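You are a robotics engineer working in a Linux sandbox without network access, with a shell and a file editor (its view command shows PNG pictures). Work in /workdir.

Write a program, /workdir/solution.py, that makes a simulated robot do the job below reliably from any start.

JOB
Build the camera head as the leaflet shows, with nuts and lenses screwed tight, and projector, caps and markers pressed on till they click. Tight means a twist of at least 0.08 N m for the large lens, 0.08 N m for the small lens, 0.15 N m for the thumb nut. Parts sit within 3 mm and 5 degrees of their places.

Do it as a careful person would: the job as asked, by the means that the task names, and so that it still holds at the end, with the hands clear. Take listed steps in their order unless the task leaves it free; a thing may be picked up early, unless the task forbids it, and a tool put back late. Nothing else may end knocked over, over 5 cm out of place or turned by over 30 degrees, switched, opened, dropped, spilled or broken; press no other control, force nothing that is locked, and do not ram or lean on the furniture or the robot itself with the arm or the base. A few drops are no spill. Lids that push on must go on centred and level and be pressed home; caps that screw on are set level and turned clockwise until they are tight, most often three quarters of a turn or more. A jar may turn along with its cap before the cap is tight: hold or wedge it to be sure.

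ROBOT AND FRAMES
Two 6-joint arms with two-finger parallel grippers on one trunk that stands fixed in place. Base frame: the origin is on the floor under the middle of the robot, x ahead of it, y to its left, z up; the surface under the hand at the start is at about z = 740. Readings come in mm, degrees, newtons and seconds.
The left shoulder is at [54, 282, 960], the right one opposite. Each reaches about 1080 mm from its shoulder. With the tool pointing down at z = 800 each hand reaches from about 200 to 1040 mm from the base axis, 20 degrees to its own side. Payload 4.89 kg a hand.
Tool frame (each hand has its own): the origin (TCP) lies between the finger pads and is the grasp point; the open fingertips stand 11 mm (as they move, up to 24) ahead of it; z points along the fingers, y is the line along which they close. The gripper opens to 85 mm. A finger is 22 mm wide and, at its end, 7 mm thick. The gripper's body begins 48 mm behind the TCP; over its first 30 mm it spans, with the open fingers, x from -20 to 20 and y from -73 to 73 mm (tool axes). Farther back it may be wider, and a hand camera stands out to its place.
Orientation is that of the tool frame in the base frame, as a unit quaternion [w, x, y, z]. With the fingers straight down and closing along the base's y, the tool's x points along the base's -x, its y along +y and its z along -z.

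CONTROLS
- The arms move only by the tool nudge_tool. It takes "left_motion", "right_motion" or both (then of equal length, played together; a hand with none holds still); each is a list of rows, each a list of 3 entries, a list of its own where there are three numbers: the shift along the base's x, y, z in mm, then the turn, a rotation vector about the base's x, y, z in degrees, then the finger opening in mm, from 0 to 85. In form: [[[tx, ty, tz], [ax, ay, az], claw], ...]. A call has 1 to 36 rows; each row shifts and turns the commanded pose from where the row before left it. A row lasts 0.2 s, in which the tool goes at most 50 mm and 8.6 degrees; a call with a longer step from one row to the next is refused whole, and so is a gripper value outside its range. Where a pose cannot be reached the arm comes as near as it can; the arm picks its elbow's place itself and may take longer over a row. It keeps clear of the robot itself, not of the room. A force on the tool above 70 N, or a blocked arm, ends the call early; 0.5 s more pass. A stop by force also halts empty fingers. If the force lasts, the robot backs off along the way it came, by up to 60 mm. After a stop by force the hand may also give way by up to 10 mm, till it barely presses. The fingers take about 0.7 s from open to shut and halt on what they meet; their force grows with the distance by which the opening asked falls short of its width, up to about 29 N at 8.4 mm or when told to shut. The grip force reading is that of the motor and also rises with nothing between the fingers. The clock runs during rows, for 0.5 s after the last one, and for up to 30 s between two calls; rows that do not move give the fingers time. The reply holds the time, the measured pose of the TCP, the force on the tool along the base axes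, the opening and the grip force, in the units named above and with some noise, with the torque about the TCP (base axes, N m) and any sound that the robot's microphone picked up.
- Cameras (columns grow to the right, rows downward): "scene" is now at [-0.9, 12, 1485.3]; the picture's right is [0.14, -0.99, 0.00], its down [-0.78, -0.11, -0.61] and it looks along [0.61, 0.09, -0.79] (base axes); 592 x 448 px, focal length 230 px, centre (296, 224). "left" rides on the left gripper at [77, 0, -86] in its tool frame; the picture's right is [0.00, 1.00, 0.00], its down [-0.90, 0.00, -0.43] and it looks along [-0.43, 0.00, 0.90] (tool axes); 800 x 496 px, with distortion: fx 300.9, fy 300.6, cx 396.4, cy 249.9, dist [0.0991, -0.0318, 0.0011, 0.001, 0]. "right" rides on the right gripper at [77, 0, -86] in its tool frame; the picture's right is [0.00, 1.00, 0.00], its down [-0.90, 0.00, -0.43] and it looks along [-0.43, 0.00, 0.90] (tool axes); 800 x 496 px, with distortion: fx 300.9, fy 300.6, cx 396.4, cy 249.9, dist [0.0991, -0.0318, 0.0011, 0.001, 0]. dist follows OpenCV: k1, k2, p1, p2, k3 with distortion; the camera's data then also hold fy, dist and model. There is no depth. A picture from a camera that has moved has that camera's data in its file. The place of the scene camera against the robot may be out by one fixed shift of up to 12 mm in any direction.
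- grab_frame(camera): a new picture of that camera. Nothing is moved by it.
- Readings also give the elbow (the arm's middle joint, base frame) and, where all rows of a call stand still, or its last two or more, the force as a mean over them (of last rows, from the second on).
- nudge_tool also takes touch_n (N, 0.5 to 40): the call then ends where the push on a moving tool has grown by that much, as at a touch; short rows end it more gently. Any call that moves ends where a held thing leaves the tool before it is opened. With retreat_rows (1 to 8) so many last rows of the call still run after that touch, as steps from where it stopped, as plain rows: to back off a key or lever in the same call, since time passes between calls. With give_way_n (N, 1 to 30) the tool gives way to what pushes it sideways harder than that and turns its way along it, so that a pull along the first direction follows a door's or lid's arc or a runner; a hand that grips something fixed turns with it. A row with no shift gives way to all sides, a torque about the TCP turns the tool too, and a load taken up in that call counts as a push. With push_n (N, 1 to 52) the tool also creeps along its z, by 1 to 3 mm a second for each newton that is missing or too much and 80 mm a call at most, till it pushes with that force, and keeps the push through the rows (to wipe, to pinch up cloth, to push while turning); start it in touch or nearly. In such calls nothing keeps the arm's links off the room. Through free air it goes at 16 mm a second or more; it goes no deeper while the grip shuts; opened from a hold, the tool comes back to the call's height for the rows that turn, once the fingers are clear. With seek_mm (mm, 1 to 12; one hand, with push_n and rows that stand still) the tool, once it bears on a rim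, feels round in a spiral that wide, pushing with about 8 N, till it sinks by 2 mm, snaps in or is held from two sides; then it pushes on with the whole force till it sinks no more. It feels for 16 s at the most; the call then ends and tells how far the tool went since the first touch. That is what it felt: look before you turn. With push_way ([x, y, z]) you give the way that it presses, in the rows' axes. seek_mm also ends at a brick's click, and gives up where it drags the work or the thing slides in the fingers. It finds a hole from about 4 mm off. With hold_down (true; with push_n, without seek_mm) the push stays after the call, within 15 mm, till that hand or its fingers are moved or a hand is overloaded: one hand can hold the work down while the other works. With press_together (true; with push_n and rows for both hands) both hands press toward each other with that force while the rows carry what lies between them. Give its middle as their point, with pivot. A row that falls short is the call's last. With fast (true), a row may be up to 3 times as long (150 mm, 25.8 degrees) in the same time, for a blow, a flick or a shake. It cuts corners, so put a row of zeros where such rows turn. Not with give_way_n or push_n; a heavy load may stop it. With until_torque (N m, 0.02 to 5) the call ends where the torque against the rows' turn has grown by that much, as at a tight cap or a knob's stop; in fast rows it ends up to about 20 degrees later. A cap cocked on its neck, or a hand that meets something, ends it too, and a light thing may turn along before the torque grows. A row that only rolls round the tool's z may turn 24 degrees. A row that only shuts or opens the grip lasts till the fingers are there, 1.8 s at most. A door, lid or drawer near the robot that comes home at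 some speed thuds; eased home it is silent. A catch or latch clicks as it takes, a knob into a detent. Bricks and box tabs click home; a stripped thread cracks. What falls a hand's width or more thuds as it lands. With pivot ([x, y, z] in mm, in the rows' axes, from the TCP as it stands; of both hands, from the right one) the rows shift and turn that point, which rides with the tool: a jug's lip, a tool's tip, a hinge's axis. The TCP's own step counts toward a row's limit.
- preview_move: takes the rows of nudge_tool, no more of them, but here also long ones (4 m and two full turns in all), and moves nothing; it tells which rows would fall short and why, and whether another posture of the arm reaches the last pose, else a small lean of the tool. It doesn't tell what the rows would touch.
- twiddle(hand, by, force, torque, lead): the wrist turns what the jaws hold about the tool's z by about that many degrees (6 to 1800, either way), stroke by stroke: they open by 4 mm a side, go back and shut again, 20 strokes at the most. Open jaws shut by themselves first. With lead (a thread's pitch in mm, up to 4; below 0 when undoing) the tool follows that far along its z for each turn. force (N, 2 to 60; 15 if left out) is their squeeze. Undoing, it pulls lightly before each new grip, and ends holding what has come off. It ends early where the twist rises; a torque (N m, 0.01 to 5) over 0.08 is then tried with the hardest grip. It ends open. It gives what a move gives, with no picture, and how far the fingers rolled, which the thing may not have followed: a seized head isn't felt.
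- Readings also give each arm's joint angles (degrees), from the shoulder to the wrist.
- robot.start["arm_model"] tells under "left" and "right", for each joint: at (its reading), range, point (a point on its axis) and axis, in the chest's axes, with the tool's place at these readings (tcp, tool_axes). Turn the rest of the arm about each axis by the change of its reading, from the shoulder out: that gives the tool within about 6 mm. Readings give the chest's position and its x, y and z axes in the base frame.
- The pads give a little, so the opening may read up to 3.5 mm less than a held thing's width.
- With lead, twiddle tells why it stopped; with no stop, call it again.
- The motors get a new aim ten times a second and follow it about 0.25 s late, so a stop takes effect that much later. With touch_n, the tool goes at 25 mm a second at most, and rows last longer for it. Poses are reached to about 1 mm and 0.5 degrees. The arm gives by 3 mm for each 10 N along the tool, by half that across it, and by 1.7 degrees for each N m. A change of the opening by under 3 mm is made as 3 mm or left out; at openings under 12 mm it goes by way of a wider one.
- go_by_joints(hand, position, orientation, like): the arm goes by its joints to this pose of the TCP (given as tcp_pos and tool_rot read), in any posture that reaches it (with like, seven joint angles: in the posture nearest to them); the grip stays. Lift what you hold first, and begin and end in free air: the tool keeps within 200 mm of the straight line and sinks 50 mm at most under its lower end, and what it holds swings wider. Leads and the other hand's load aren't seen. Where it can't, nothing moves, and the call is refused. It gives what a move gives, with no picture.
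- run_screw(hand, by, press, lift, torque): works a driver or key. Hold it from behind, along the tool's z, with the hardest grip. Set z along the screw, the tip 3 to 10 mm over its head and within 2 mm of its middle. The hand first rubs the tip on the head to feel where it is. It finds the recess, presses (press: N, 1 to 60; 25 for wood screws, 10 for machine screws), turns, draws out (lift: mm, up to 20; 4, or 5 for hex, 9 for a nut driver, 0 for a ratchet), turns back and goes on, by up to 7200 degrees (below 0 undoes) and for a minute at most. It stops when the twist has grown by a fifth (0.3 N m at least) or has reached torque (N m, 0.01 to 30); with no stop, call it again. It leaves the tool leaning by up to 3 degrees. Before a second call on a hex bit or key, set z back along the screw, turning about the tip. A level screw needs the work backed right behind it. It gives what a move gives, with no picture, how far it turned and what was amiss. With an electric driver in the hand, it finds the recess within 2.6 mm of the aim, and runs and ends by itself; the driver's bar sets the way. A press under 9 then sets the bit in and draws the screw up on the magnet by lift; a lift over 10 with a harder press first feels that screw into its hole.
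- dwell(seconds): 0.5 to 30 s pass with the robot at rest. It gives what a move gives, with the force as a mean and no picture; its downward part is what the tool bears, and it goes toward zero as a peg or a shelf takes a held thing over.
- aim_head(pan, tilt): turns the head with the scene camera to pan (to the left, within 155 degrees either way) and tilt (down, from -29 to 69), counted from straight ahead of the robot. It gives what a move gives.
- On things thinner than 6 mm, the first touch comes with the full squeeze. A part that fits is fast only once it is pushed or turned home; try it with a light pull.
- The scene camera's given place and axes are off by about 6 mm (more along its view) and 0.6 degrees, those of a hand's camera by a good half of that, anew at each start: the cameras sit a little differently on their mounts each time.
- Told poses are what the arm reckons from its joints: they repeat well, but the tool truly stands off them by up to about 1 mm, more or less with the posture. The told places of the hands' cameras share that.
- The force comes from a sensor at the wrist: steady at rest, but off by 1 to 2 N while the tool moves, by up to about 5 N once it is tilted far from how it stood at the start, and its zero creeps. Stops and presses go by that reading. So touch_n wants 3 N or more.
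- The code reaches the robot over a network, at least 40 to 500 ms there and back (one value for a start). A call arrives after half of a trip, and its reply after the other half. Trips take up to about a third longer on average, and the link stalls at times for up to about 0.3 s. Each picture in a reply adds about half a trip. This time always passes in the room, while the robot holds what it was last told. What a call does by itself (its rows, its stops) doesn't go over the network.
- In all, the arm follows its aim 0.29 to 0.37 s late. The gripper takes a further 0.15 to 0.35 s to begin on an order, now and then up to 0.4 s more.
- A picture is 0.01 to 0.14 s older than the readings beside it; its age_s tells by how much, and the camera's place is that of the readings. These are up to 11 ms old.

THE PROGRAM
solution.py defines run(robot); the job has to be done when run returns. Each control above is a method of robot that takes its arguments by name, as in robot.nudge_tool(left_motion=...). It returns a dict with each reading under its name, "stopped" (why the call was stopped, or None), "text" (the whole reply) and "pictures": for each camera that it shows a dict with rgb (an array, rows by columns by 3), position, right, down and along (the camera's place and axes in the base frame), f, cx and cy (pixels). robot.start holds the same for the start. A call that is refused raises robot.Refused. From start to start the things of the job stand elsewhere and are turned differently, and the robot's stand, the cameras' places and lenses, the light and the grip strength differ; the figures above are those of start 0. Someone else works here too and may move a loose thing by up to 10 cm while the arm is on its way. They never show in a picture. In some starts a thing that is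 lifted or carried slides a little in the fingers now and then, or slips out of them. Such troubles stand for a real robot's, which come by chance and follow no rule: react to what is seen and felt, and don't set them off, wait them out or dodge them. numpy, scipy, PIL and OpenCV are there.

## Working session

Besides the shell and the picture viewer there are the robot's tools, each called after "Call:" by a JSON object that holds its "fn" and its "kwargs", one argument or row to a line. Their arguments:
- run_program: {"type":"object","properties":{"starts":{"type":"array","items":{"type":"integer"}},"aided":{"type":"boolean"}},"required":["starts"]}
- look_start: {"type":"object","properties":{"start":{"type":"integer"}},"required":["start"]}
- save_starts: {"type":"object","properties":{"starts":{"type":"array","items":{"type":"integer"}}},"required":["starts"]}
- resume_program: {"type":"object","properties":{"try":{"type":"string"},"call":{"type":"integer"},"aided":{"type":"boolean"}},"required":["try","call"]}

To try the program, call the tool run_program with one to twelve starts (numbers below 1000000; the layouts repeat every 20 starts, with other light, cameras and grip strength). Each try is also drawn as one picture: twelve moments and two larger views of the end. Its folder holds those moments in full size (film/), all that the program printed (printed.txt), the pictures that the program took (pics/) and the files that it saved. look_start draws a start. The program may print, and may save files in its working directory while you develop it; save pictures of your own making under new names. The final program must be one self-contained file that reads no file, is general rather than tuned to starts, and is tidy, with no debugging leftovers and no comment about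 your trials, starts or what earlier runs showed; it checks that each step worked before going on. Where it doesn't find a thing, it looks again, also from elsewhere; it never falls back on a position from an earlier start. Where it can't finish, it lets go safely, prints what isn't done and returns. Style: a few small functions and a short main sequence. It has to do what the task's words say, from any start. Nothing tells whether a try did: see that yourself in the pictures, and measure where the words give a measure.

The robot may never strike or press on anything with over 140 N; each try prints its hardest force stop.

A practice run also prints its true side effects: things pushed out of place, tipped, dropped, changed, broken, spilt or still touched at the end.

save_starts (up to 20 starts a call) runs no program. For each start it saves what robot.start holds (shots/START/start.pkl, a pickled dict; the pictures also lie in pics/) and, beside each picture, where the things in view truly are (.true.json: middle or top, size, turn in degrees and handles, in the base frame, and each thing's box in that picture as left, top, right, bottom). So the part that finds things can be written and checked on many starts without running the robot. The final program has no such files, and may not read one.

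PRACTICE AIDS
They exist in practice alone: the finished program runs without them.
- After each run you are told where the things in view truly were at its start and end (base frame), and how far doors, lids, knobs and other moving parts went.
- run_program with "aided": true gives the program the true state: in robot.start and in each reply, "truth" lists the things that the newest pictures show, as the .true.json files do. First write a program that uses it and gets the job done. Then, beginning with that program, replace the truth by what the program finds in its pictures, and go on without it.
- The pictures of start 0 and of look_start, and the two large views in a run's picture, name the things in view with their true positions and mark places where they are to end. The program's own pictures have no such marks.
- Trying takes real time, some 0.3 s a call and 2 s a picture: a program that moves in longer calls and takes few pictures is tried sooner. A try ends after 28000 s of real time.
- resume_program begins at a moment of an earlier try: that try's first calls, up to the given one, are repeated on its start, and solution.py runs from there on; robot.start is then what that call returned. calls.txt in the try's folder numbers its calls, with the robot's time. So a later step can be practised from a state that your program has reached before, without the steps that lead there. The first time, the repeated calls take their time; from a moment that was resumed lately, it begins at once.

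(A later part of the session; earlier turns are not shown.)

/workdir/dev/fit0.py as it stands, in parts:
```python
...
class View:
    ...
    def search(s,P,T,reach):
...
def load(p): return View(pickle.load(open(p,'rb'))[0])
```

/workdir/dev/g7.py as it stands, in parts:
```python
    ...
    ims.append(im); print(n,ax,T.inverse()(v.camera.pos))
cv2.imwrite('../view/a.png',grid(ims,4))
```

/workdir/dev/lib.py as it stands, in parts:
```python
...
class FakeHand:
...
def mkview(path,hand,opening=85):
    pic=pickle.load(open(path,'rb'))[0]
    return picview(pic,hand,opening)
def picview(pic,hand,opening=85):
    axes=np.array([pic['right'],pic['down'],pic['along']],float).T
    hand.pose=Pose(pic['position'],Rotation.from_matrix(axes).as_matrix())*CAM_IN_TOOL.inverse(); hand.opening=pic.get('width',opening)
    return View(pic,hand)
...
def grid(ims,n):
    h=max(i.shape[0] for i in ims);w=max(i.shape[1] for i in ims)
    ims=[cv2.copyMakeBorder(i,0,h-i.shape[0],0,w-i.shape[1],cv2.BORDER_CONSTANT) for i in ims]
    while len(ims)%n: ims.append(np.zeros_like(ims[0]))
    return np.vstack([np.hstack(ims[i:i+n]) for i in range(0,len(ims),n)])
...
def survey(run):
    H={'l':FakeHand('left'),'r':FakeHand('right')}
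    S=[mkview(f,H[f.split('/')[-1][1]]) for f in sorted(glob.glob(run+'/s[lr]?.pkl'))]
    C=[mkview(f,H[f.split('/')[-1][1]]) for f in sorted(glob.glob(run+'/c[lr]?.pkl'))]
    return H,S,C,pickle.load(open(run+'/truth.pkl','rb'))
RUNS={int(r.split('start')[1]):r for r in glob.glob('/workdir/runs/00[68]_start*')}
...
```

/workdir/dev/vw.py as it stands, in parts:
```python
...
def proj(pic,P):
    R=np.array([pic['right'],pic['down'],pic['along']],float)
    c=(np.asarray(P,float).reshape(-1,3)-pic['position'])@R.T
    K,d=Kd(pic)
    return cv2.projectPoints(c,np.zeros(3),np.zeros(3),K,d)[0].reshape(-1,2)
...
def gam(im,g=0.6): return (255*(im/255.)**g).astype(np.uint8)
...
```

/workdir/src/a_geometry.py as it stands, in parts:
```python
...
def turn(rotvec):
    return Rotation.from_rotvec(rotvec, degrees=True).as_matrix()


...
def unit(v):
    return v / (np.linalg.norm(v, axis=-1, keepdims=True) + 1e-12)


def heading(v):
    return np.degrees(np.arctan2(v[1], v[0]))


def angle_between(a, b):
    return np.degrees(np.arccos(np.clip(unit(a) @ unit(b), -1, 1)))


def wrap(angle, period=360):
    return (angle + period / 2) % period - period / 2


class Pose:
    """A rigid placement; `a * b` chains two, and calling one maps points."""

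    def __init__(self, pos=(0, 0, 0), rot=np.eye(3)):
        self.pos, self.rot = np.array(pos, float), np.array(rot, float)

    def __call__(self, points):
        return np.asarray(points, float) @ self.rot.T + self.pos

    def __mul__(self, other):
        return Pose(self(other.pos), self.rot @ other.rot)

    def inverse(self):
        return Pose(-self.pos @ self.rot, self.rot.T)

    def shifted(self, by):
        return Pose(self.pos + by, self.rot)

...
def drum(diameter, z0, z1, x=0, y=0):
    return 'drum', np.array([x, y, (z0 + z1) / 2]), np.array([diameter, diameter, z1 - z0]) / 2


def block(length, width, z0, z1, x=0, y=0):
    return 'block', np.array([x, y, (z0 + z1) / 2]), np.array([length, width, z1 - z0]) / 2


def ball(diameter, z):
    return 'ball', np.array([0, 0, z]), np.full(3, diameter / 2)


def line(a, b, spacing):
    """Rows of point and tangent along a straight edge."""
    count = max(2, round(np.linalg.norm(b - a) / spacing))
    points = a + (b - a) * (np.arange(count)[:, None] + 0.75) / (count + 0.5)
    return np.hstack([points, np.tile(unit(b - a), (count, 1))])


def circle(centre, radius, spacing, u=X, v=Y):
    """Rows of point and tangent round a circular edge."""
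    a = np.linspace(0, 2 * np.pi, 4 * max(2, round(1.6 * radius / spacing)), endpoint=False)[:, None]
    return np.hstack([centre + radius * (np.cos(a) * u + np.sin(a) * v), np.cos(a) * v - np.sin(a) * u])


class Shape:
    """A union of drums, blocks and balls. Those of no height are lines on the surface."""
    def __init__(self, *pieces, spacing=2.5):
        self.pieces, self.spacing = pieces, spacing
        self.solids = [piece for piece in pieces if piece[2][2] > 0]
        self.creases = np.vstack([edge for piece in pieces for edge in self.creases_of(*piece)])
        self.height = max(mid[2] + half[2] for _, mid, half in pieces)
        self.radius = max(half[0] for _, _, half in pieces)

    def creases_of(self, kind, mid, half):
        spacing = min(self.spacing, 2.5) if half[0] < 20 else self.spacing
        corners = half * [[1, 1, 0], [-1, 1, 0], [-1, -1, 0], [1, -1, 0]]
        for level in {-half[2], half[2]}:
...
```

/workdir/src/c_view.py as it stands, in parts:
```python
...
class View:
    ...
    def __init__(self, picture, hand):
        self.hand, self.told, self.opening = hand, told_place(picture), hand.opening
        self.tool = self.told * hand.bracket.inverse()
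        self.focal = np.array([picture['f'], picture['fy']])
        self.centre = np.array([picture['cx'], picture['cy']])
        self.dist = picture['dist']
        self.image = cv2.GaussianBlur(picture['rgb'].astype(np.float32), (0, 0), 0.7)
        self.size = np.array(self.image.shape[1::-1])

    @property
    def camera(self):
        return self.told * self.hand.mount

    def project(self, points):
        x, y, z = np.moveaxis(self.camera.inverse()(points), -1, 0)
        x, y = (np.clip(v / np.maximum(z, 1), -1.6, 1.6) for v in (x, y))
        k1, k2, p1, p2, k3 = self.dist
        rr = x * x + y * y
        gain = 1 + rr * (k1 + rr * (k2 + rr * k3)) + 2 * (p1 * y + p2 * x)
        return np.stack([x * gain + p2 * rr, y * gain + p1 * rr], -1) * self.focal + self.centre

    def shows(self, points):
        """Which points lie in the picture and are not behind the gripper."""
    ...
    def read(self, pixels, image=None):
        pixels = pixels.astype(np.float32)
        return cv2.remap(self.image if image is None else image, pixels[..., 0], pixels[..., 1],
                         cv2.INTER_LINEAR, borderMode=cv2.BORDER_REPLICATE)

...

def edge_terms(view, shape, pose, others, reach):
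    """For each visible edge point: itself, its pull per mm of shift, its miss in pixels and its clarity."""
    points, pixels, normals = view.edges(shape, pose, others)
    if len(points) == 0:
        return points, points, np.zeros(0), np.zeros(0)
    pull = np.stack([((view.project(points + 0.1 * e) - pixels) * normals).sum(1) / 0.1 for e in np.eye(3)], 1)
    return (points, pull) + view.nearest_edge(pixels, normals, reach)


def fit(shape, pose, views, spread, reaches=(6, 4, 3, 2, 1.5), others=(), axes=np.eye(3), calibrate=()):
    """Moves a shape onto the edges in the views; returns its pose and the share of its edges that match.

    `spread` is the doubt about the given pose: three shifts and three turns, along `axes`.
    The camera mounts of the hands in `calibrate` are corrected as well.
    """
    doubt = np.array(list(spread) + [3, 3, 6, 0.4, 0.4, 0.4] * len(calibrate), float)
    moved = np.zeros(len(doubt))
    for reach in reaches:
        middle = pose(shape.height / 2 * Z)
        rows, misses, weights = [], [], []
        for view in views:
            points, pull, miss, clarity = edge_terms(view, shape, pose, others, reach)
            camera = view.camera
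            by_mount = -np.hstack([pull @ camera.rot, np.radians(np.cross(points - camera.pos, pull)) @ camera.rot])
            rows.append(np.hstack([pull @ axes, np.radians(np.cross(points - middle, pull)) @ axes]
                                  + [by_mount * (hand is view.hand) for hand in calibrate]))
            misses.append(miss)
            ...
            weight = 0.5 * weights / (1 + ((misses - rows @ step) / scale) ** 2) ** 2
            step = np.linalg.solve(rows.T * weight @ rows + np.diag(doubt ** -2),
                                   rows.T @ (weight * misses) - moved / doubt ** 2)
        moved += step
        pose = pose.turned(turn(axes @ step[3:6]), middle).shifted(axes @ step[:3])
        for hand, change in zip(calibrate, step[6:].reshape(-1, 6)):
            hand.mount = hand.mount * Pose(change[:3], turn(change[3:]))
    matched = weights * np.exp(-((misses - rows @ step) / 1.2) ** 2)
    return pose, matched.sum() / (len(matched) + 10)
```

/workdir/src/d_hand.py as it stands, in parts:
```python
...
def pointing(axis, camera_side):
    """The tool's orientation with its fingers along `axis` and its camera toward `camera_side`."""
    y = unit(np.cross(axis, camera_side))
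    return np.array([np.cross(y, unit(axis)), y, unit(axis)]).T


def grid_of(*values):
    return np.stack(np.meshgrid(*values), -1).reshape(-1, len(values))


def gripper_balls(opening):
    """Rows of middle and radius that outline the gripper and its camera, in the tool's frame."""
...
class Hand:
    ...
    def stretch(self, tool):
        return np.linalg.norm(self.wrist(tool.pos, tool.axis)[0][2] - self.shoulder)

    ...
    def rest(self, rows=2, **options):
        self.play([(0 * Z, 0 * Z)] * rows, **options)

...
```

```bash
cd /workdir
cd dev && cat > g8.py <<'EOF'
from lib import *
import re
class FH(Hand):
    def __init__(s,side): s.sign=1 if side=='left' else -1; s.shoulder=np.array([60,420*s.sign,960])
HH=[FH('left'),FH('right')]
L={}
for blk in open('../layouts.txt').read().split('--- ')[1:]:
    n=int(blk.split()[0]); m=re.search(r'frame +\[(.*?)\].*yaw (\S+)',blk); c=eval(m.group(1)); F=Pose([c[0],c[1],762],turn(float(m.group(2))*Z))
    st=lambda p:[round(h.stretch(Pose(p,pointing(-Z,-X)))) for h in HH]
    far=[(l.split('[')[0].strip(),eval(l[l.index('['):l.index(']')+1])) for l in blk.split('\n')[1:] if '[' in l and 'board' not in l and 'leaf' not in l]
    print(n,c[:2],m.group(2),[st(F(p)) for p in ([-104,0,60],[104,0,60],[0,0,60])],[(a,b[:2],st(np.array(b)+30*Z)) for a,b in far if min(st(np.array(b)+30*Z))>790])
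ims=[]
for s,f in ((0,'sl5'),(0,'sl4'),(16,'sl4'),(12,'sl4')):
    ims.append(pickle.load(open(RUNS[s]+f'/{f}.pkl','rb'))[0]['rgb'][::-1,::-1,::-1])
cv2.imwrite('../view/a.png',grid(ims,2))
EOF
python3 g8.py
```

```text
0 (624.0, 75.0) -89.0 [[508, 718], [619, 584], [557, 647]] []
1 (731.0, 39.0) -10.0 [[571, 639], [767, 787], [668, 710]] []
2 (665.0, 69.0) -110.0 [[585, 765], [621, 587], [596, 674]] []
3 (745.0, 182.0) -17.0 [[517, 759], [726, 868], [621, 809]] []
4 (636.0, 7.0) 2.0 [[526, 530], [690, 701], [605, 613]] []
5 (712.0, 39.0) -87.0 [[600, 754], [713, 644], [652, 694]] []
6 (725.0, 49.0) 6.0 [[575, 621], [745, 803], [658, 710]] [('thumb nut', [977.0, 2.0], [901, 902]), ('tracking marker', [907.0, -33.0], [853, 824])]
7 (709.0, 38.0) -88.0 [[599, 752], [710, 639], [649, 691]] [('large lens cap', [882.0, 5.0], [813, 818])]
8 (573.0, 9.0) 40.0 [[541, 461], [582, 669], [553, 565]] []
9 (684.0, 3.0) -3.0 [[559, 570], [738, 736], [647, 650]] []
10 (688.0, 47.0) -88.0 [[576, 743], [688, 625], [627, 679]] []
11 (783.0, 133.0) -91.0 [[644, 875], [717, 746], [674, 807]] [('large lens cap', [969.0, 507.0], [805, 1193])]
12 (627.0, -40.0) 176.0 [[714, 664], [544, 500], [626, 579]] []
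13 (558.0, -35.0) 37.0 [[560, 421], [597, 630], [571, 525]] []
14 (770.0, 80.0) -90.0 [[645, 829], [734, 710], [684, 765]] [('tracking marker', [879.0, 19.0], [804, 822])]
15 (672.0, 31.0) -87.0 [[566, 719], [687, 605], [621, 657]] []
16 (809.0, -71.0) -88.0 [[737, 769], [856, 688], [792, 723]] [('dot projector', [1098.0, 235.0], [948, 1122]), ('large lens', [952.0, -78.0], [916, 849]), ('tracking marker', [915.0, 6.0], [843, 848])]
17 (844.0, 77.0) -90.0 [[716, 885], [799, 774], [752, 825]] [('dot projector', [952.0, 180.0], [816, 969])]
18 (865.0, -9.0) 59.0 [[810, 714], [820, 891], [809, 801]] [('camera head frame', [865.0, -9.0], [806, 798]), ('large lens', [1003.0, 368.0], [838, 1124]), ('red camera', [989.0, 309.0], [829, 1076]), ('tracking marker', [947.0, -258.0], [1010, 794])]
19 (564.0, 112.0) 15.0 [[420, 543], [563, 720], [487, 629]] []
```

View /workdir/view/a.png

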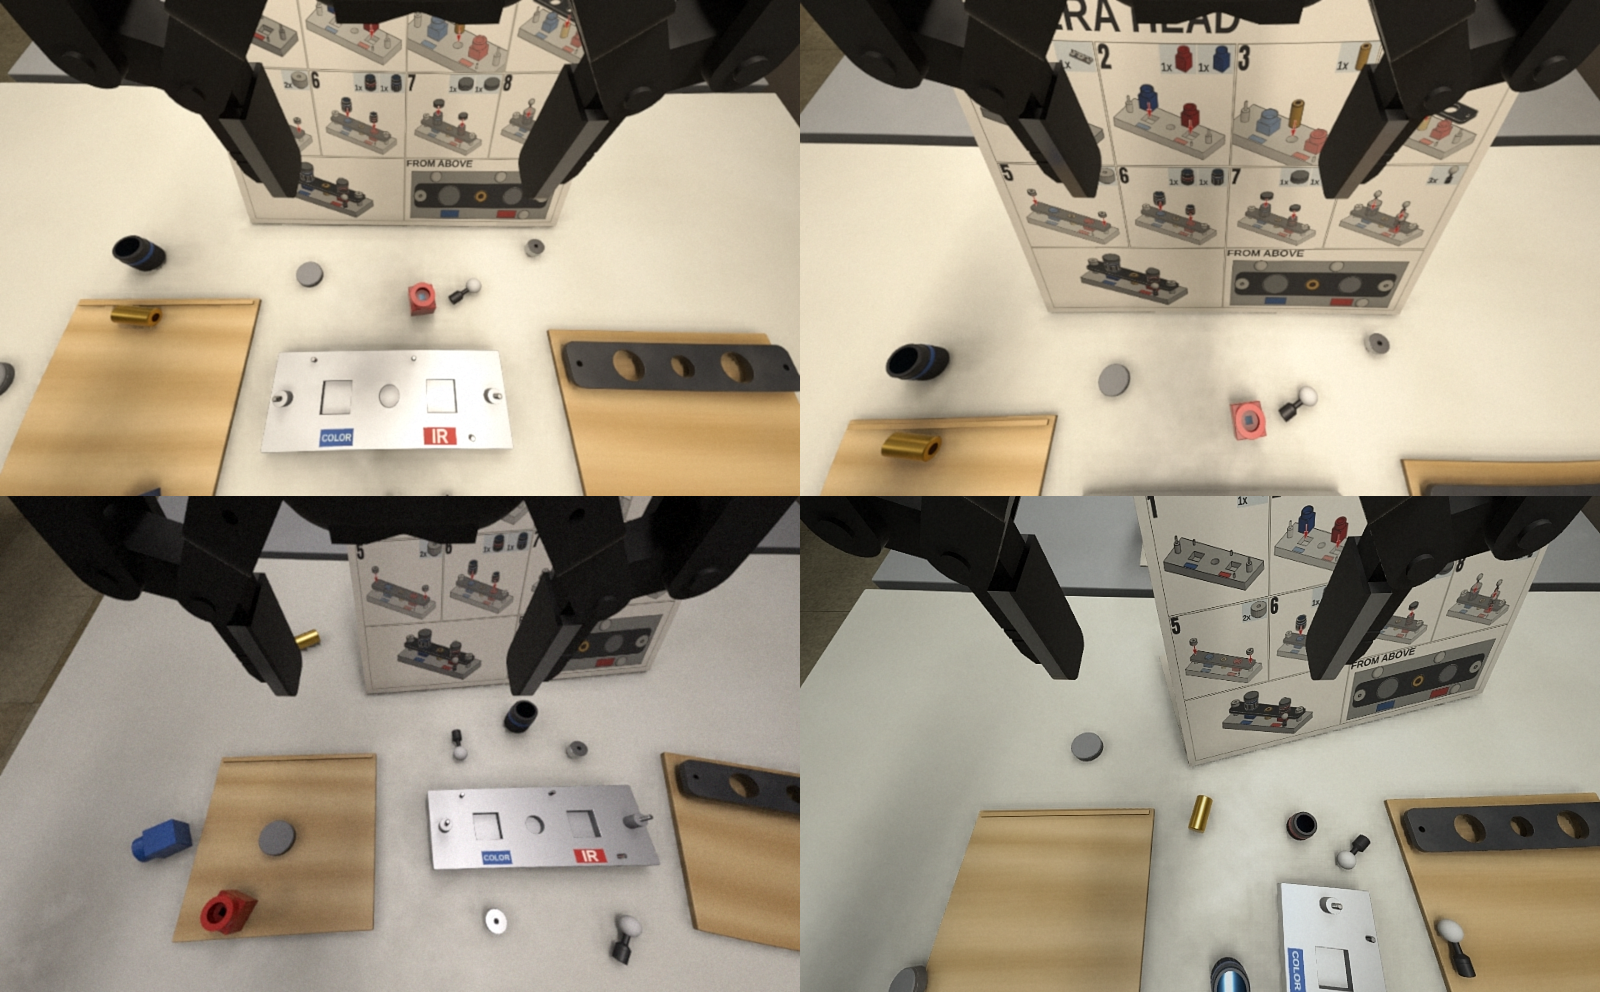

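```bash
cd /workdir/dev && ls ../runs/014_start0/pics | head -30; cat > g9.py <<'EOF'
from lib import *
import json
from PIL import Image
def runview(png,hand,opening=85):
    pic=json.load(open(png[:-4]+'.json')); pic['rgb']=np.array(Image.open(png).convert('RGB')); return picview(pic,hand,opening)
def plane(v,O,ex,ey,hw,hh,res=.5,step=20):
    u,w=np.meshgrid(np.arange(-hw,hw,res),np.arange(hh,-hh,-res)); P=np.array(O)+u[...,None]*ex+w[...,None]*ey
    im=(255*(np.clip(v.read(v.project(P))[:,:,::-1],0,255)/255)**.8).astype(np.uint8).copy()
    for a in range(-hw//step*step,hw,step):
        for b in range(-hh//step*step,hh,step): cv2.circle(im,(int((a+hw)/res),int((hh-b)/res)),2 if a%100==0 or b%100==0 else 1,(0,0,255),-1)
    return im
if __name__=='__main__':
    H={k:FakeHand(k) for k in 'lr'}
    for k,m in pickle.load(open('m0.pkl','rb')).items(): H[k].mount=Pose(*m)
    fs=sorted(glob.glob('../runs/014_start0/pics/*right.png'))
    vs=[runview(f,H['r']) for f in fs]
    for f,v in zip(fs,vs): print(f[-14:],v.camera.pos.round())
    v=[v for v in vs if abs(v.tool.pos[0]-790)<40][-1]
    a=plane(v,[596,-231,757],-Y,X,140,120)
    b=plane(mkview(RUNS[0]+'/sl1.pkl',H['l']),[630,335,752],-Y,X,120,120)
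    up=unit(np.array([96.5,0,265]))
    c=plane(mkview(RUNS[0]+'/sl4.pkl',H['l']),np.array([932-96.5,60,740])+up*100,-Y,up,230,120,.7)
    cv2.imwrite('../view/a.png',grid([a,b,c],3))
EOF
python3 g9.py
```

```text
112_left.json
112_left.png
113_right.json
113_right.png
117_right.json
117_right.png
119_right.json
119_right.png
122_right.json
122_right.png
128_right.json
128_right.png
130_right.json
130_right.png
132_right.json
132_right.png
134_right.json
134_right.png
138_right.json
138_right.png
140_right.json
140_right.png
142_right.json
142_right.png
149_right.json
149_right.png
152_right.json
152_right.png
155_right.json
155_right.png
/113_right.png [ 576. -323. 1159.]
/117_right.png [ 627. -167.  954.]
/119_right.png [ 587. -227.  953.]
/122_right.png [ 662. -153.  930.]
/128_right.png [623. 152. 914.]
/130_right.png [625. 154. 909.]
/132_right.png [625. 154. 907.]
/134_right.png [623. 152. 892.]
/138_right.png [625. 152. 961.]
/140_right.png [775. -59. 912.]
/142_right.png [ 739. -112.  912.]
/149_right.png [549. -27. 920.]
/152_right.png [548. -27. 911.]
/155_right.png [547. -25. 908.]
/158_right.png [547. -24. 907.]
```

View /workdir/view/a.png

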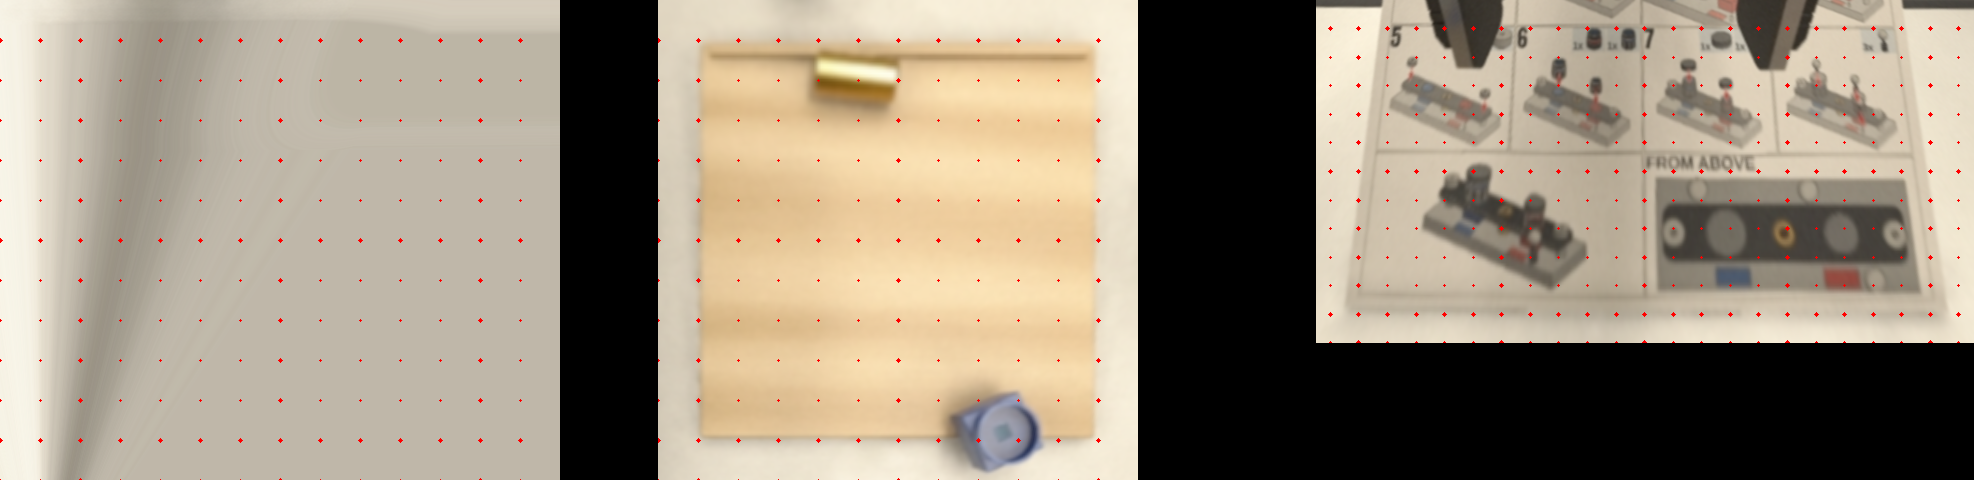

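```bash
cd /workdir/dev && ls ../runs/015_start0/film; cat > g10.py <<'EOF'
from g9 import *
H={k:FakeHand(k) for k in 'lr'}
for k,m in pickle.load(open('m0.pkl','rb')).items(): H[k].mount=Pose(*m)
ims=[]
for th in (25,30):
    up=turn(th*Y)@Z
    ims.append(plane(mkview(RUNS[0]+'/sl4.pkl',H['l']),np.array([932-96.5,60,740])+up*100,-Y,up,230,160,.7))
f=sorted(glob.glob('../runs/015_start0/film/*'))[-1]; im=cv2.imread(f); print(im.shape)
ims.append(cv2.resize(im,None,fx=657/im.shape[1],fy=657/im.shape[1]))
cv2.imwrite('../view/a.png',grid(ims,3))
EOF
python3 g10.py
```

```text
00_141s.png
01_150s.png
02_169s.png
03_179s.png
04_189s.png
05_245s.png
06_354s.png
07_373s.png
08_393s.png
09_424s.png
10_517s.png
11_524s.png
(400, 640, 3)
```

View /workdir/view/a.png

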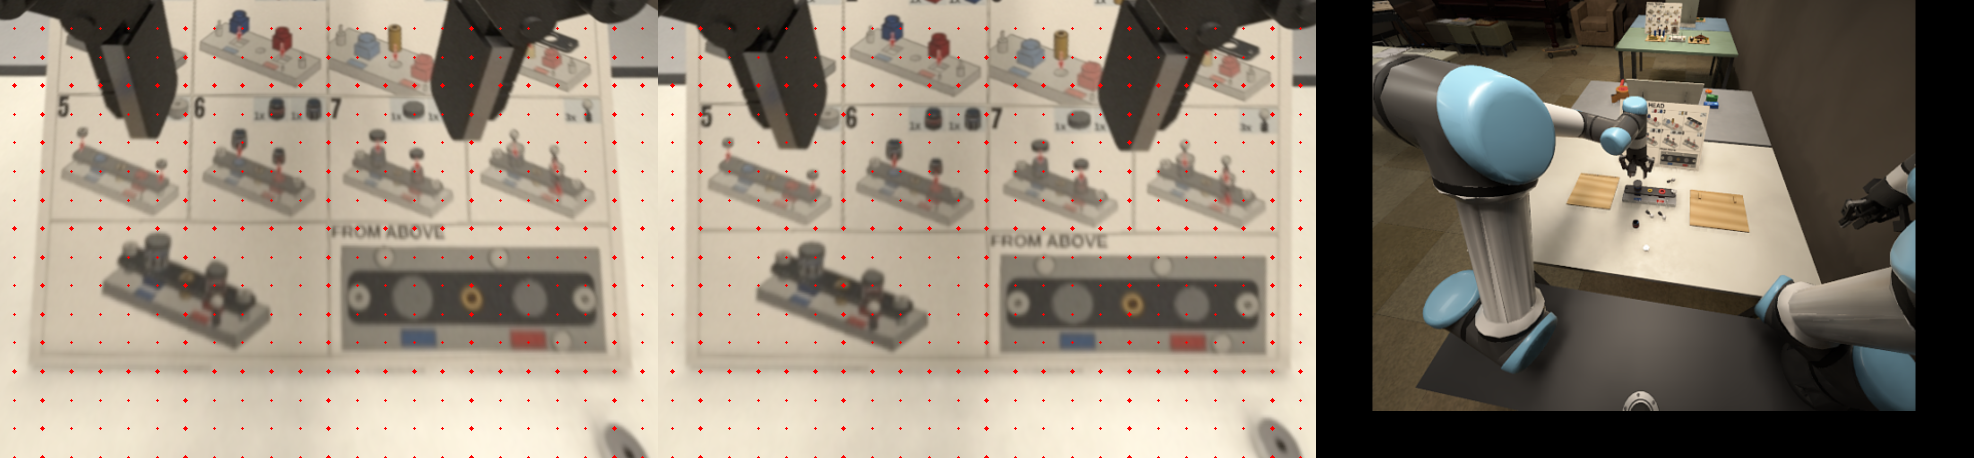

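```bash
cd /workdir
python3 - <<'EOF'
import cv2
im=cv2.imread('/workdir/runs/015_start0/film.png'); print(im.shape)
import glob
a=cv2.imread('/workdir/runs/015_start0/film/11_524s.png')
h,w=im.shape[:2]
cv2.imwrite('/workdir/view/a.png',cv2.resize(im[int(h*.55):],None,fx=.9,fy=.9))
EOF
```

```text
(1000, 1280, 3)
```

View /workdir/view/a.png

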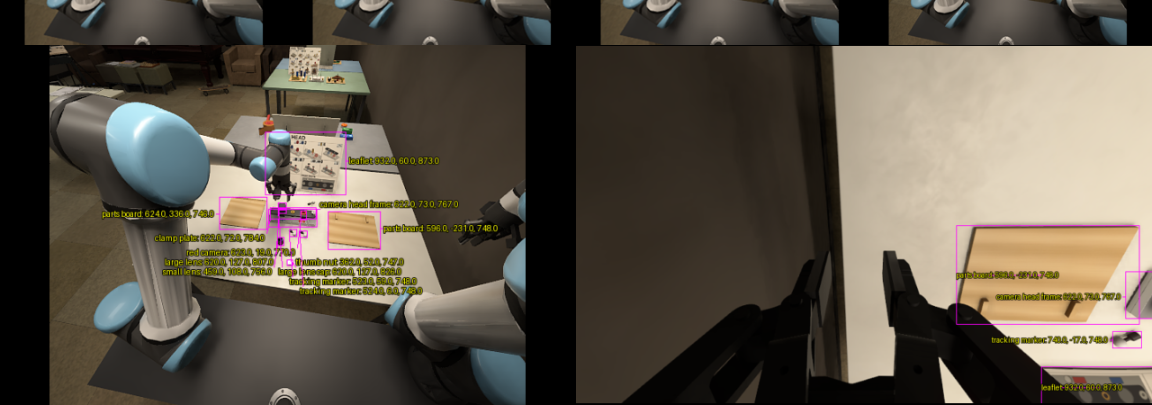

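```bash
cd /workdir/dev && cat > g11.py <<'EOF'
import pickle,cv2,numpy as np
from vw import *
ims=[]
for s in (0,3,6,9,12,14,16,18):
    p=pickle.load(open(f'../shots/{s}/start.pkl','rb'))['pictures']['right']
    im=gam(p['rgb'][:,:,::-1].copy(),.6)
    for y in range(-400,-1001,-100):
        for z,c in ((740,(0,0,255)),):
            for x in (500,700):
                u=proj(p,[x,y,z])[0]
                if 0<u[0]<800: cv2.circle(im,tuple(int(a) for a in u),3,c,-1)
    print(s,np.round(p['position']))
    ims.append(cv2.resize(im[::-1,::-1],None,fx=.55,fy=.55))
cv2.imwrite('../view/a.png',grid(ims,4))
EOF
python3 g11.py
```

```text
0 [ 578. -327. 1154.]
3 [ 467. -134. 1132.]
6 [ 548. -248. 1105.]
9 [ 530. -340. 1130.]
12 [ 521. -416. 1154.]
14 [ 443. -207. 1078.]
16 [ 482. -411. 1158.]
18 [ 549. -432. 1119.]
```

View /workdir/view/a.png

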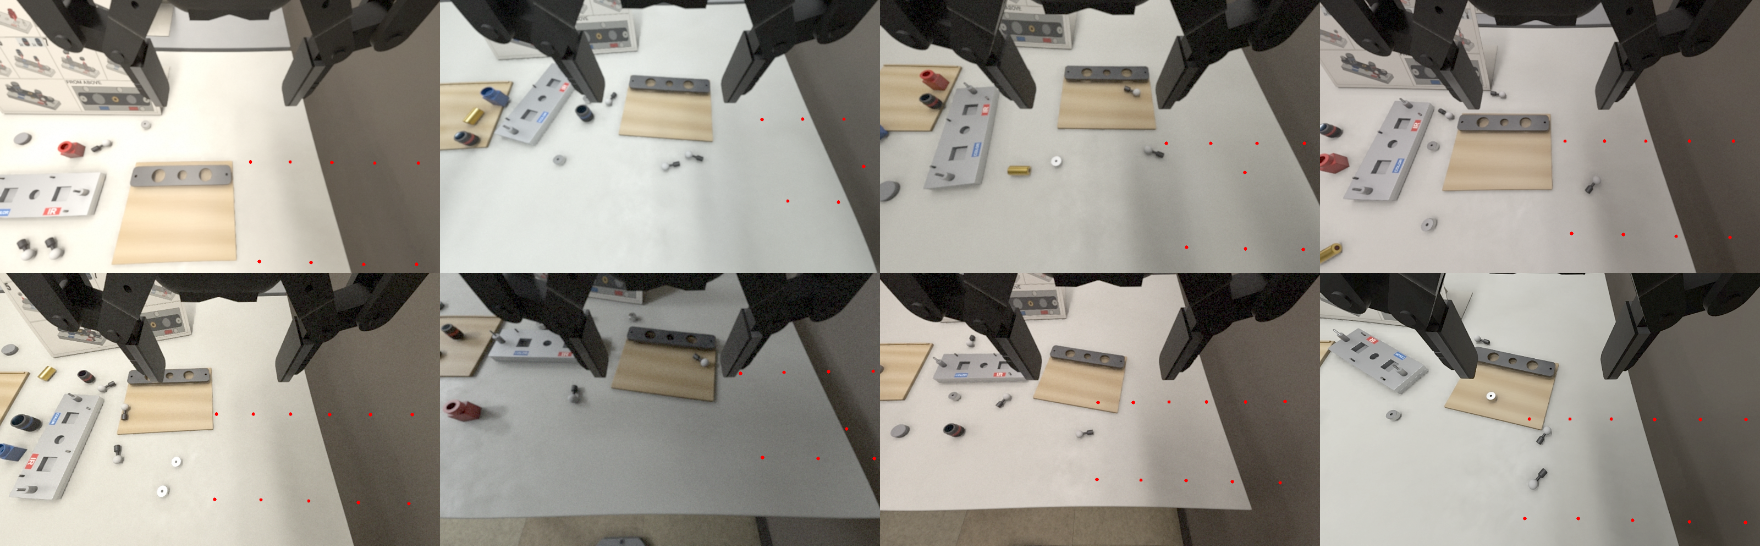

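```bash
cd /workdir
python3 - <<'EOF'
s=open('/workdir/src/a_geometry.py').read()
s=s.replace('''import cv2
import numpy as np
''','''from collections import namedtuple

import cv2
import numpy as np
''')
s=s.replace('''def wrap(angle, period=360):
    return (angle + period / 2) % period - period / 2
''','''def wrap(angle, period=360):
    return (angle + period / 2) % period - period / 2


def toward(angle):
    return np.array([np.cos(np.radians(angle)), np.sin(np.radians(angle)), 0])


def aligning(a, b):
    """The smallest turn that takes direction a to direction b."""
    return turn(unit(np.cross(a, b)) * angle_between(a, b))


def grid_of(*values):
    return np.stack(np.meshgrid(*values), -1).reshape(-1, len(values))
''')
s=s.replace('''        self.radius = max(half[0] for _, _, half in pieces)
''','''        self.radius = max(half[0] for _, _, half in pieces)
        self.middle = self.height / 2 * Z
        self.skin = np.vstack([self.creases[:, :3]] + [
            mid + half * unit(grid_of(*[np.linspace(-1, 1, 4)] * 3)) for kind, mid, half in pieces if kind == 'ball'])
''')
s=s.replace('''        self.height = max(mid[2]''','''        self.height = max(mid[2]''')
s+='''
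    def resting(self, rot, spot):
        """The pose with this orientation in which the shape rests with its middle over the spot."""
        return Pose(spot - (rot @ self.middle) * [1, 1, 0] - (self.skin @ rot[2]).min() * Z, rot)


class Thing:
    def __init__(self, shape, pose, kind=None):
        self.shape, self.pose, self.kind = shape, pose, kind

    @property
    def middle(self):
        return self.pose(self.shape.middle)

    def distance(self, points):
        return self.shape.distance(self.pose.inverse()(points))
'''
open('/workdir/src/a_geometry.py','w').write(s)
s=open('/workdir/src/d_hand.py').read()
s=s.replace('''def grid_of(*values):
    return np.stack(np.meshgrid(*values), -1).reshape(-1, len(values))


''','')
open('/workdir/src/d_hand.py','w').write(s)
s=open('/workdir/src/c_view.py').read()
s=s.replace("pose(shape.height / 2 * Z)","pose(shape.middle)")
s=s.replace("""    return pose, matched.sum() / (len(matched) + 10)""","""    return Match(pose, matched.sum() / (len(matched) + 10), (matched - 0.3).sum() / len(views))""")
s=s.replace('''def edge_terms(''','''Match = namedtuple('Match', 'pose quality evidence')


def edge_terms(''')
s=s.replace('''returns its pose and the share of its edges that match.''','''tells its pose, and what share and how many of its edges match.''')
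open('/workdir/src/c_view.py','w').write(s)
EOF
cat > src/b_things.py <<'EOF'


# ---------------------------------------------------------------- the things of the job

PINS = [(-80, 35), (26, 35), (80, -35)]
LABELS = np.array([[-50, -34, 0], [50, -34, 0]])
FRAME = Shape(block(240, 87.6, -22, 0), drum(21, 0, 0), *[drum(4.8, 0, 9.4, x, y) for x, y in PINS], *[
    piece for s in (-1, 1) for piece in (block(30.2, 30.2, 0, 0, 53.9 * s), block(31.9, 13.9, 0, 0, 50 * s, -34),
                                         drum(13.9, 0, 18, 104 * s), drum(4.9, 18, 32, 104 * s))], spacing=6)
BOARDS = [Shape(block(240, 200, -8, 0), block(8, 44, 0, 9, -76, 62), block(8, 44, 0, 9, 76, 62), spacing=8),
          Shape(block(200, 200, -8, 0), block(190, 6, 0, 4, 0, 96), spacing=8)]
LEAFLET, LEAFLET_LEAN = Shape(block(424, 310, -160, 0, 0, 153), spacing=50), turn(60 * X)
LEAFLET_LINES = np.vstack([line(LEAFLET_LEAN @ [a, up, 0], LEAFLET_LEAN @ [b, up, 0], 6) for a, b, up in (
    (-210, 210, 0), (9, 195, 13), (20, 185, 31), (20, 185, 68), (9, 195, 80), (-201, 201, 97))])


def camera_shape(bore):
    return Shape(block(29, 29, 0, 29.3), drum(28.3, 29.3, 41), drum(bore, 41, 41))


def lens_shape(thread, barrel, height, glass):
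    return Shape(drum(thread, 0, 5), drum(barrel, 5, height - 10), drum(barrel, height - 15.7, height - 15.7),
                 drum(barrel - 2.2, height - 11, height - 0.6), drum(glass, height, height))


def cap_shape(diameter):
    return Shape(drum(diameter, 0, 10.4), drum(diameter - 5.5, 0, 0), spacing=2)


class Kind:
    """One kind of part. Its shape stands on its foot; heights are counted from there.

    width: between the fingers; waist: where it is held from the side; tips: where the fingertips end from above;
    seats: places of its foot on the frame; rim: how far over its seat it sits if it misses;
    colour: bounds of log(red / green), log(blue / green) and brightness, against the table;
    period: the turn after which it fits again, 0 if round; lying: its tilt when it has fallen over;
    clicks: it is pressed home; torque: it is screwed home.
    """

    def __init__(self, name, shape, width, waist, tips, seats, rim, colour, period=0, lying=90, clicks=False, torque=0):
        self.name, self.shape, self.width, self.waist, self.tips = name, shape, width, waist, tips
        self.seats, self.rim, self.colour = np.array(seats, float), rim, np.reshape(colour, (3, 2))
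        self.period, self.lying, self.clicks, self.torque = period, lying, clicks, torque


GREY, BLACK = (-0.3, 0.25, -0.3, 0.35), (-0.9, 0.7, -0.5, 1.0)
PLATE = Kind('clamp plate', Shape(block(227.7, 45.8, 0, 8), drum(21.5, 8, 8), *[
    drum(d, 8, 8, x * s) for s in (-1, 1) for d, x in ((30.1, 54), (5.8, 104))], spacing=5),
    46, 4, -1, [(0, 0, 18)], 15, GREY + (0, 1), period=180)
PROJECTOR = Kind('dot projector', Shape(drum(20.1, 1, 39), drum(18.2, 0, 40)),
                 20, 26, 21, [(0, 0, -12)], 12, (-0.1, 0.5, -2, -0.35, 0.15, 1.6), clicks=True)
KINDS = [
    Kind('blue camera', camera_shape(25.7), 29, 20, 17, [(-54, 0, -12)], 12, (-1.2, 0, 0.15, 1.5, 0.1, 1.3), period=90),
    Kind('red camera', camera_shape(17.2), 29, 20, 17, [(54, 0, -12)], 12, (0.35, 2.5, -0.4, 0.4, 0.1, 1.3), period=90),
    PROJECTOR,
    PLATE,
    Kind('thumb nut', Shape(drum(14, 0, 3.5), drum(21.4, 3.5, 14), drum(5.3, 14, 14), drum(5.3, 0, 0), spacing=1.8),
         21.4, 8.7, 3, [(-104, 0, 26), (104, 0, 26)], 7, GREY + (0.1, 3), torque=0.15),
    Kind('large lens', lens_shape(25.4, 34.4, 40, 25.3), 34, 21, 17, [(-54, 0, 25)], 4, BLACK + (0, 0.6), torque=0.08),
    Kind('small lens', lens_shape(16.4, 28.3, 32, 19), 28, 15, 13, [(54, 0, 25)], 4, BLACK + (0, 0.6), torque=0.08),
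    Kind('large lens cap', cap_shape(38.3), 38, 5.5, 2, [(-54, 0, 58)], 7, GREY + (0.25, 1.3), clicks=True),
    Kind('small lens cap', cap_shape(32.3), 32, 5.5, 2, [(54, 0, 50)], 7, GREY + (0.25, 1.3), clicks=True),
    Kind('tracking marker', Shape(drum(12.8, 0, 14), drum(5.7, 13, 27), ball(19.1, 35.4)),
         19, 35.4, 24, [(x, y, 0) for x, y in PINS], 10, (-0.4, 0.4, -0.5, 0.4, 0, 2), lying=85, clicks=True)]
EOF
cat > src/e_search.py <<'EOF'


# ---------------------------------------------------------------- searching the pictures

CORNER, CELL, CELLS = np.array([280.0, -620]), 2, (464, 672)
LEVEL = (3, 3, 0.3, 0.05, 0.05, 3)


def top_view(view, height):
    """The picture laid onto a level plane, as cells over the table, and which cells it shows."""
    x, y = (CORNER[i] + CELL * (8 * np.arange(CELLS[i] // 8) + 3.5) for i in (0, 1))
    points = np.stack(np.broadcast_arrays(x[:, None], y, height), -1)
    pixels, shown = (cv2.resize(a.astype(np.float32), CELLS[::-1]) for a in (view.project(points), view.shows(points)))
    return view.read(pixels), shown > 0.99


def edge_energy(image, blur):
    """The squared slopes of a picture: along its columns, crossed, along its rows."""
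    u, v = (cv2.Sobel(image, cv2.CV_32F, dx, 1 - dx, scale=1 / 8) for dx in (1, 0))
    return cv2.GaussianBlur(np.dstack([(u * u).sum(2), (u * v).sum(2), (v * v).sum(2)]), (0, 0), blur)


def edge_map(views, height):
    """Level edges at this height, on cells twice as wide; their direction is coded as a doubled angle."""
    total, count = 0, 0.5
    for view in views:
        image, shown = top_view(view, height)
        uu, uv, vv = np.moveaxis(edge_energy(image, 1.2), -1, 0)
        total += np.dstack([uu - vv, -2 * uv]) * (shown / (uu + vv + 12))[..., None]
        count += shown
    return cv2.resize((total / count[..., None]).astype(np.float32), None, fx=0.5, fy=0.5, interpolation=cv2.INTER_AREA)


def find_outline(lines, height, views, yaws, avoid=()):
    """The pose at this height in which the level edges `lines` match the views best."""
    layers = [(edge_map(views, height + z), lines[np.abs(lines[:, 2] - z) < 0.1]) for z in np.unique(lines[:, 2].round(1))]
    cells = np.insert(CORNER + CELL * (2 * np.moveaxis(np.indices(layers[0][0].shape[:2]), 0, -1) + 0.5), 2, height, -1)
    free = np.all([cells[..., 2] > 0] + [thing.distance(cells) > 30 for thing in avoid], axis=0)
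    half = int(np.hypot(lines[:, 0], lines[:, 1]).max() / (2 * CELL)) + 2
    best = -np.inf, None
    for yaw in yaws:
        score = 0
        for edges, rows in layers:
            where = np.round((rows[:, :3] @ turn(yaw * Z).T)[:, :2] / (2 * CELL)).astype(int) + half
            doubled = 2 * np.radians(yaw + heading(rows[:, 3:].T))
            for channel, weight in enumerate((np.cos(doubled), np.sin(doubled))):
                kernel = np.zeros((2 * half + 1,) * 2, np.float32)
                np.add.at(kernel, tuple(where.T), weight)
                score += cv2.filter2D(edges[..., channel], -1, kernel, borderType=cv2.BORDER_CONSTANT)
        top = np.unravel_index(np.argmax(score * free), score.shape)
        if score[top] > best[0]:
            best = score[top], Pose(cells[top], turn(yaw * Z))
    return best[1]


def level_lines(shape, z):
    return shape.creases[np.abs(shape.creases[:, 2] - z) < 0.1] - [0, 0, z, 0, 0, 0]


def nearest_views(views, point, count):
    """The nearest of the views that show the surroundings of the point."""
    around = point + grid_of([-18, 18], [-18, 18], [0])
    return sorted((v for v in views if v.shows(around).all()), key=lambda v: np.linalg.norm(v.camera.pos - point))[:count]


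def colour_at(views, points):
    """log(red / green), log(blue / green) and brightness at these points, against the table."""
    red, green, blue = np.median([v.read(v.project(points)[None])[0] / v.hand.white + 0.01 for v in views], (0, 1))
    return np.array([np.log(red / green), np.log(blue / green), (red + green + blue) / 3])


def find_blobs(views, height):
    """Places where something small stands out from its surroundings, the plainest first."""
    total, count = 0, 0.3
    for view in views:
        image, shown = top_view(view, height)
        ground = cv2.medianBlur(image.astype(np.uint8), 35).astype(np.float32)
        differs = np.linalg.norm(image - ground, axis=2) / (np.linalg.norm(ground, axis=2) + 1)
        weight = shown * (ground.mean(axis=2) > 0.35 * view.hand.white.mean())
        total += np.clip(differs * 4 - 0.2, 0, 1) * weight
        count += weight
    plain = cv2.GaussianBlur((total / count).astype(np.float32), (0, 0), 3.5)
    peaks = np.argwhere((plain == ndimage.maximum_filter(plain, 13)) & (plain > 0.17))
    return [np.append(CORNER + CELL * peak, height) for peak in sorted(peaks, key=lambda peak: -plain[tuple(peak)])]


def rests_of(kind):
    """The orientations in which a part can rest."""
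    flat = [turn(yaw * Z) @ flip for yaw in range(0, kind.period or 1, 15) for flip in (np.eye(3), turn(180 * X))]
    return flat + [turn(yaw * Z) @ turn(kind.lying * Y) for yaw in range(0, 360, 15)]


def slide_onto_edges(shape, pose, views):
    """Shifts a placed shape over the table to where its edges match best; returns the evidence and the pose."""
    shifts = grid_of(np.arange(-16, 17, 2), np.arange(-16, 17, 2), [0])
    middle, evidence = pose(shape.middle), np.zeros(len(shifts))
    for view in views:
        _, pixels, normals = view.edges(shape, pose)
        if len(pixels):
            moved = pixels + (view.project(middle + shifts) - view.project(middle))[:, None]
            uu, uv, vv = np.moveaxis(view.read(moved, view.energy), -1, 0)
            across = uu * normals[:, 0] ** 2 + 2 * uv * normals[:, 0] * normals[:, 1] + vv * normals[:, 1] ** 2
            evidence += ((across / (across + 3 * (uu + vv - across) + 25)) - 0.3).sum(axis=1)
    return evidence.max(), pose.shifted(shifts[evidence.argmax()])


def match_part(kind, spot, views):
    """The best match of a part of this kind that rests near the spot."""
    guesses = [slide_onto_edges(kind.shape, kind.shape.resting(rot, spot), views) for rot in rests_of(kind)]
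    matches = [fit(kind.shape, pose, views, (3, 3, 0.5, 0.3, 0.3, 8), (3, 2, 1.5, 1.5))
               for _, pose in sorted(guesses, key=lambda guess: -guess[0])[:3]]
    return max(matches, key=lambda match: match.evidence)


def has_colour(kind, middle, views):
    colour = colour_at(views, middle + grid_of([-5, 0, 5], [-5, 0, 5], [0]))
    return np.all((kind.colour[:, 0] < colour) & (colour < kind.colour[:, 1]))
EOF
python3 - <<'EOF'
s=open('/workdir/src/c_view.py').read()
s=s.replace("""        self.size = np.array(self.image.shape[1::-1])
""","""        self.energy, self.size = edge_energy(self.image, 0.8), np.array(self.image.shape[1::-1])
""")
open('/workdir/src/c_view.py','w').write(s)
EOF
cat > dev/p1.py <<'EOF'
from lib import *
out={}
for s,run in sorted(RUNS.items()):
    H,S,C,T=survey(run); t0=time.time()
    for h in H.values(): h.white=np.median([np.median(v.image[:280].reshape(-1,3),0) for v in S if v.hand is h],0)
    def err(p,name,per):
        t=min((x for x in T if name in x['name']),key=lambda x:np.linalg.norm(np.array(x['centre'][:2])-p.pos[:2]),default=None)
        return '-' if t is None else f"{name} {(p.pos[:2]-t['centre'][:2]).round()} {wrap(heading(p.rot[:,0])-t['yaw'],per):.0f}"
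    F=find_outline(level_lines(FRAME,0),762,S,range(0,180,3)); e=[err(F,'frame',180)]
    F=max((F,F*Pose(rot=turn(180*Z))),key=lambda p:sum(colour_at(nearest_views(S,p.pos,3),p(l+grid_of([-13,0,13],[-5,5],[0])))[0]*k for l,k in zip(LABELS,(-1,1))))
    for h in H.values():
        m=fit(FRAME,F,[v for v in S+C if v.hand is h],[10,10,.3,.05,.05,3],(8,8,6,5,4,3,2,1.5,1.5),calibrate=[h]); e.append(f'{m.quality:.2f}')
    F=m.pose; e.append(err(F,'frame',360)); th=[Thing(FRAME,F)]
    for B in BOARDS:
        p=find_outline(level_lines(B,0),748,S,range(-132,-47,3),th); m=fit(B,p,nearest_views(S,p.pos,4),LEVEL); th.append(Thing(B,m.pose)); e.append(err(m.pose,'board',360)+f' {m.quality:.2f}')
    p=find_outline(level_lines(PLATE.shape,8),765,S,range(0,180,3),th[:1]).shifted(-8*Z); m=fit(PLATE.shape,p,nearest_views(S,p.pos,4),LEVEL); e.append(err(m.pose,'plate',180)+f' {m.quality:.2f}'); th.append(Thing(PLATE.shape,m.pose))
    p=find_outline(LEAFLET_LINES,740,S,range(-126,-53,2),th); e.append(err(p*Pose([0,96.5,0]),'leaflet',360)); th.append(Thing(LEAFLET,p*Pose(rot=LEAFLET_LEAN)))
    print(s,' | '.join(e),f'{time.time()-t0:.1f}s')
    out[s]=({k:(h.mount.pos,h.mount.rot,h.white) for k,h in H.items()},[(t.pose.pos,t.pose.rot) for t in th])
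pickle.dump(out,open('fix.pkl','wb'))
EOF
cd dev && python3 p1.py
```

```text
0 frame [-3. -2.] -1 | 0.71 | 0.68 | frame [ 1. -1.] -0 | board [-0.  0.] 0 0.39 | board [1. 0.] -0 0.69 | plate [ 1. -1.] 0 0.61 | leaflet [2. 1.] 0 6.9s
1 frame [-6. -6.] 1 | 0.64 | 0.45 | frame [-4. -5.] -0 | board [-3. -5.] 0 0.30 | board [-1. -1.] 0 0.58 | plate [-4. -5.] 0 0.48 | leaflet [-2. -4.] 0 6.6s
3 frame [ 0. -1.] -1 | 0.73 | 0.66 | frame [-0.  0.] 0 | board [-1. -2.] 0 0.37 | board [-1. -1.] -0 0.69 | plate [ 0. -0.] 1 0.57 | leaflet [-0.  1.] 0 6.3s
6 frame [ 0. -4.] 0 | 0.72 | 0.68 | frame [-1. -0.] 0 | board [-1. -0.] 0 0.39 | board [-1. -2.] -0 0.61 | plate [-1. -0.] 0 0.66 | leaflet [0. 4.] 0 6.8s
8 frame [4. 0.] -1 | 0.70 | 0.71 | frame [-1. -0.] -0 | board [-1. -1.] -0 0.37 | board [ 0. -1.] -0 0.61 | plate [-1. -0.] 0 0.57 | leaflet [-2. -1.] 0 6.5s
9 frame [  57. -246.] -87 | 0.15 | 0.16 | frame [  53. -247.] 92 | board [ 0. 29.] 1 0.20 | board [ 189. -167.] 6 0.29 | plate [146. 187.] 5 0.17 | leaflet [-30.  10.] 10 6.5s
12 frame [2. 1.] 1 | 0.73 | 0.74 | frame [ 0. -1.] -0 | board [-1. -1.] -0 0.43 | board [-1. -1.] 0 0.69 | plate [-1. -1.] -0 0.73 | leaflet [-2.  4.] 1 6.5s
14 frame [3. 1.] 0 | 0.57 | 0.60 | frame [-1.  0.] -0 | board [-1.  1.] 0 0.24 | board [-1. -0.] 0 0.58 | plate [-1. -0.] -0 0.54 | leaflet [ 5. -0.] -1 6.5s
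15 frame [ 1. -2.] 0 | 0.72 | 0.77 | frame [1. 0.] -0 | board [ 1. -0.] 0 0.41 | board [1. 1.] -0 0.67 | plate [1. 0.] 0 0.69 | leaflet [ 3. -1.] 0 6.4s
16 frame [-4.  0.] 1 | 0.69 | 0.73 | frame [-0. -1.] 0 | board [ 0. -1.] -0 0.44 | board [-0. -2.] -0 0.65 | plate [-0. -1.] -0 0.70 | leaflet [ 2. -1.] 1 6.4s
18 frame [-4.  2.] 1 | 0.71 | 0.75 | frame [-1.  0.] 0 | board [-0. -1.] -0 0.41 | board [-0.  0.] 0 0.61 | plate [-1. -1.] -0 0.74 | leaflet [1. 2.] 0 6.5s
```

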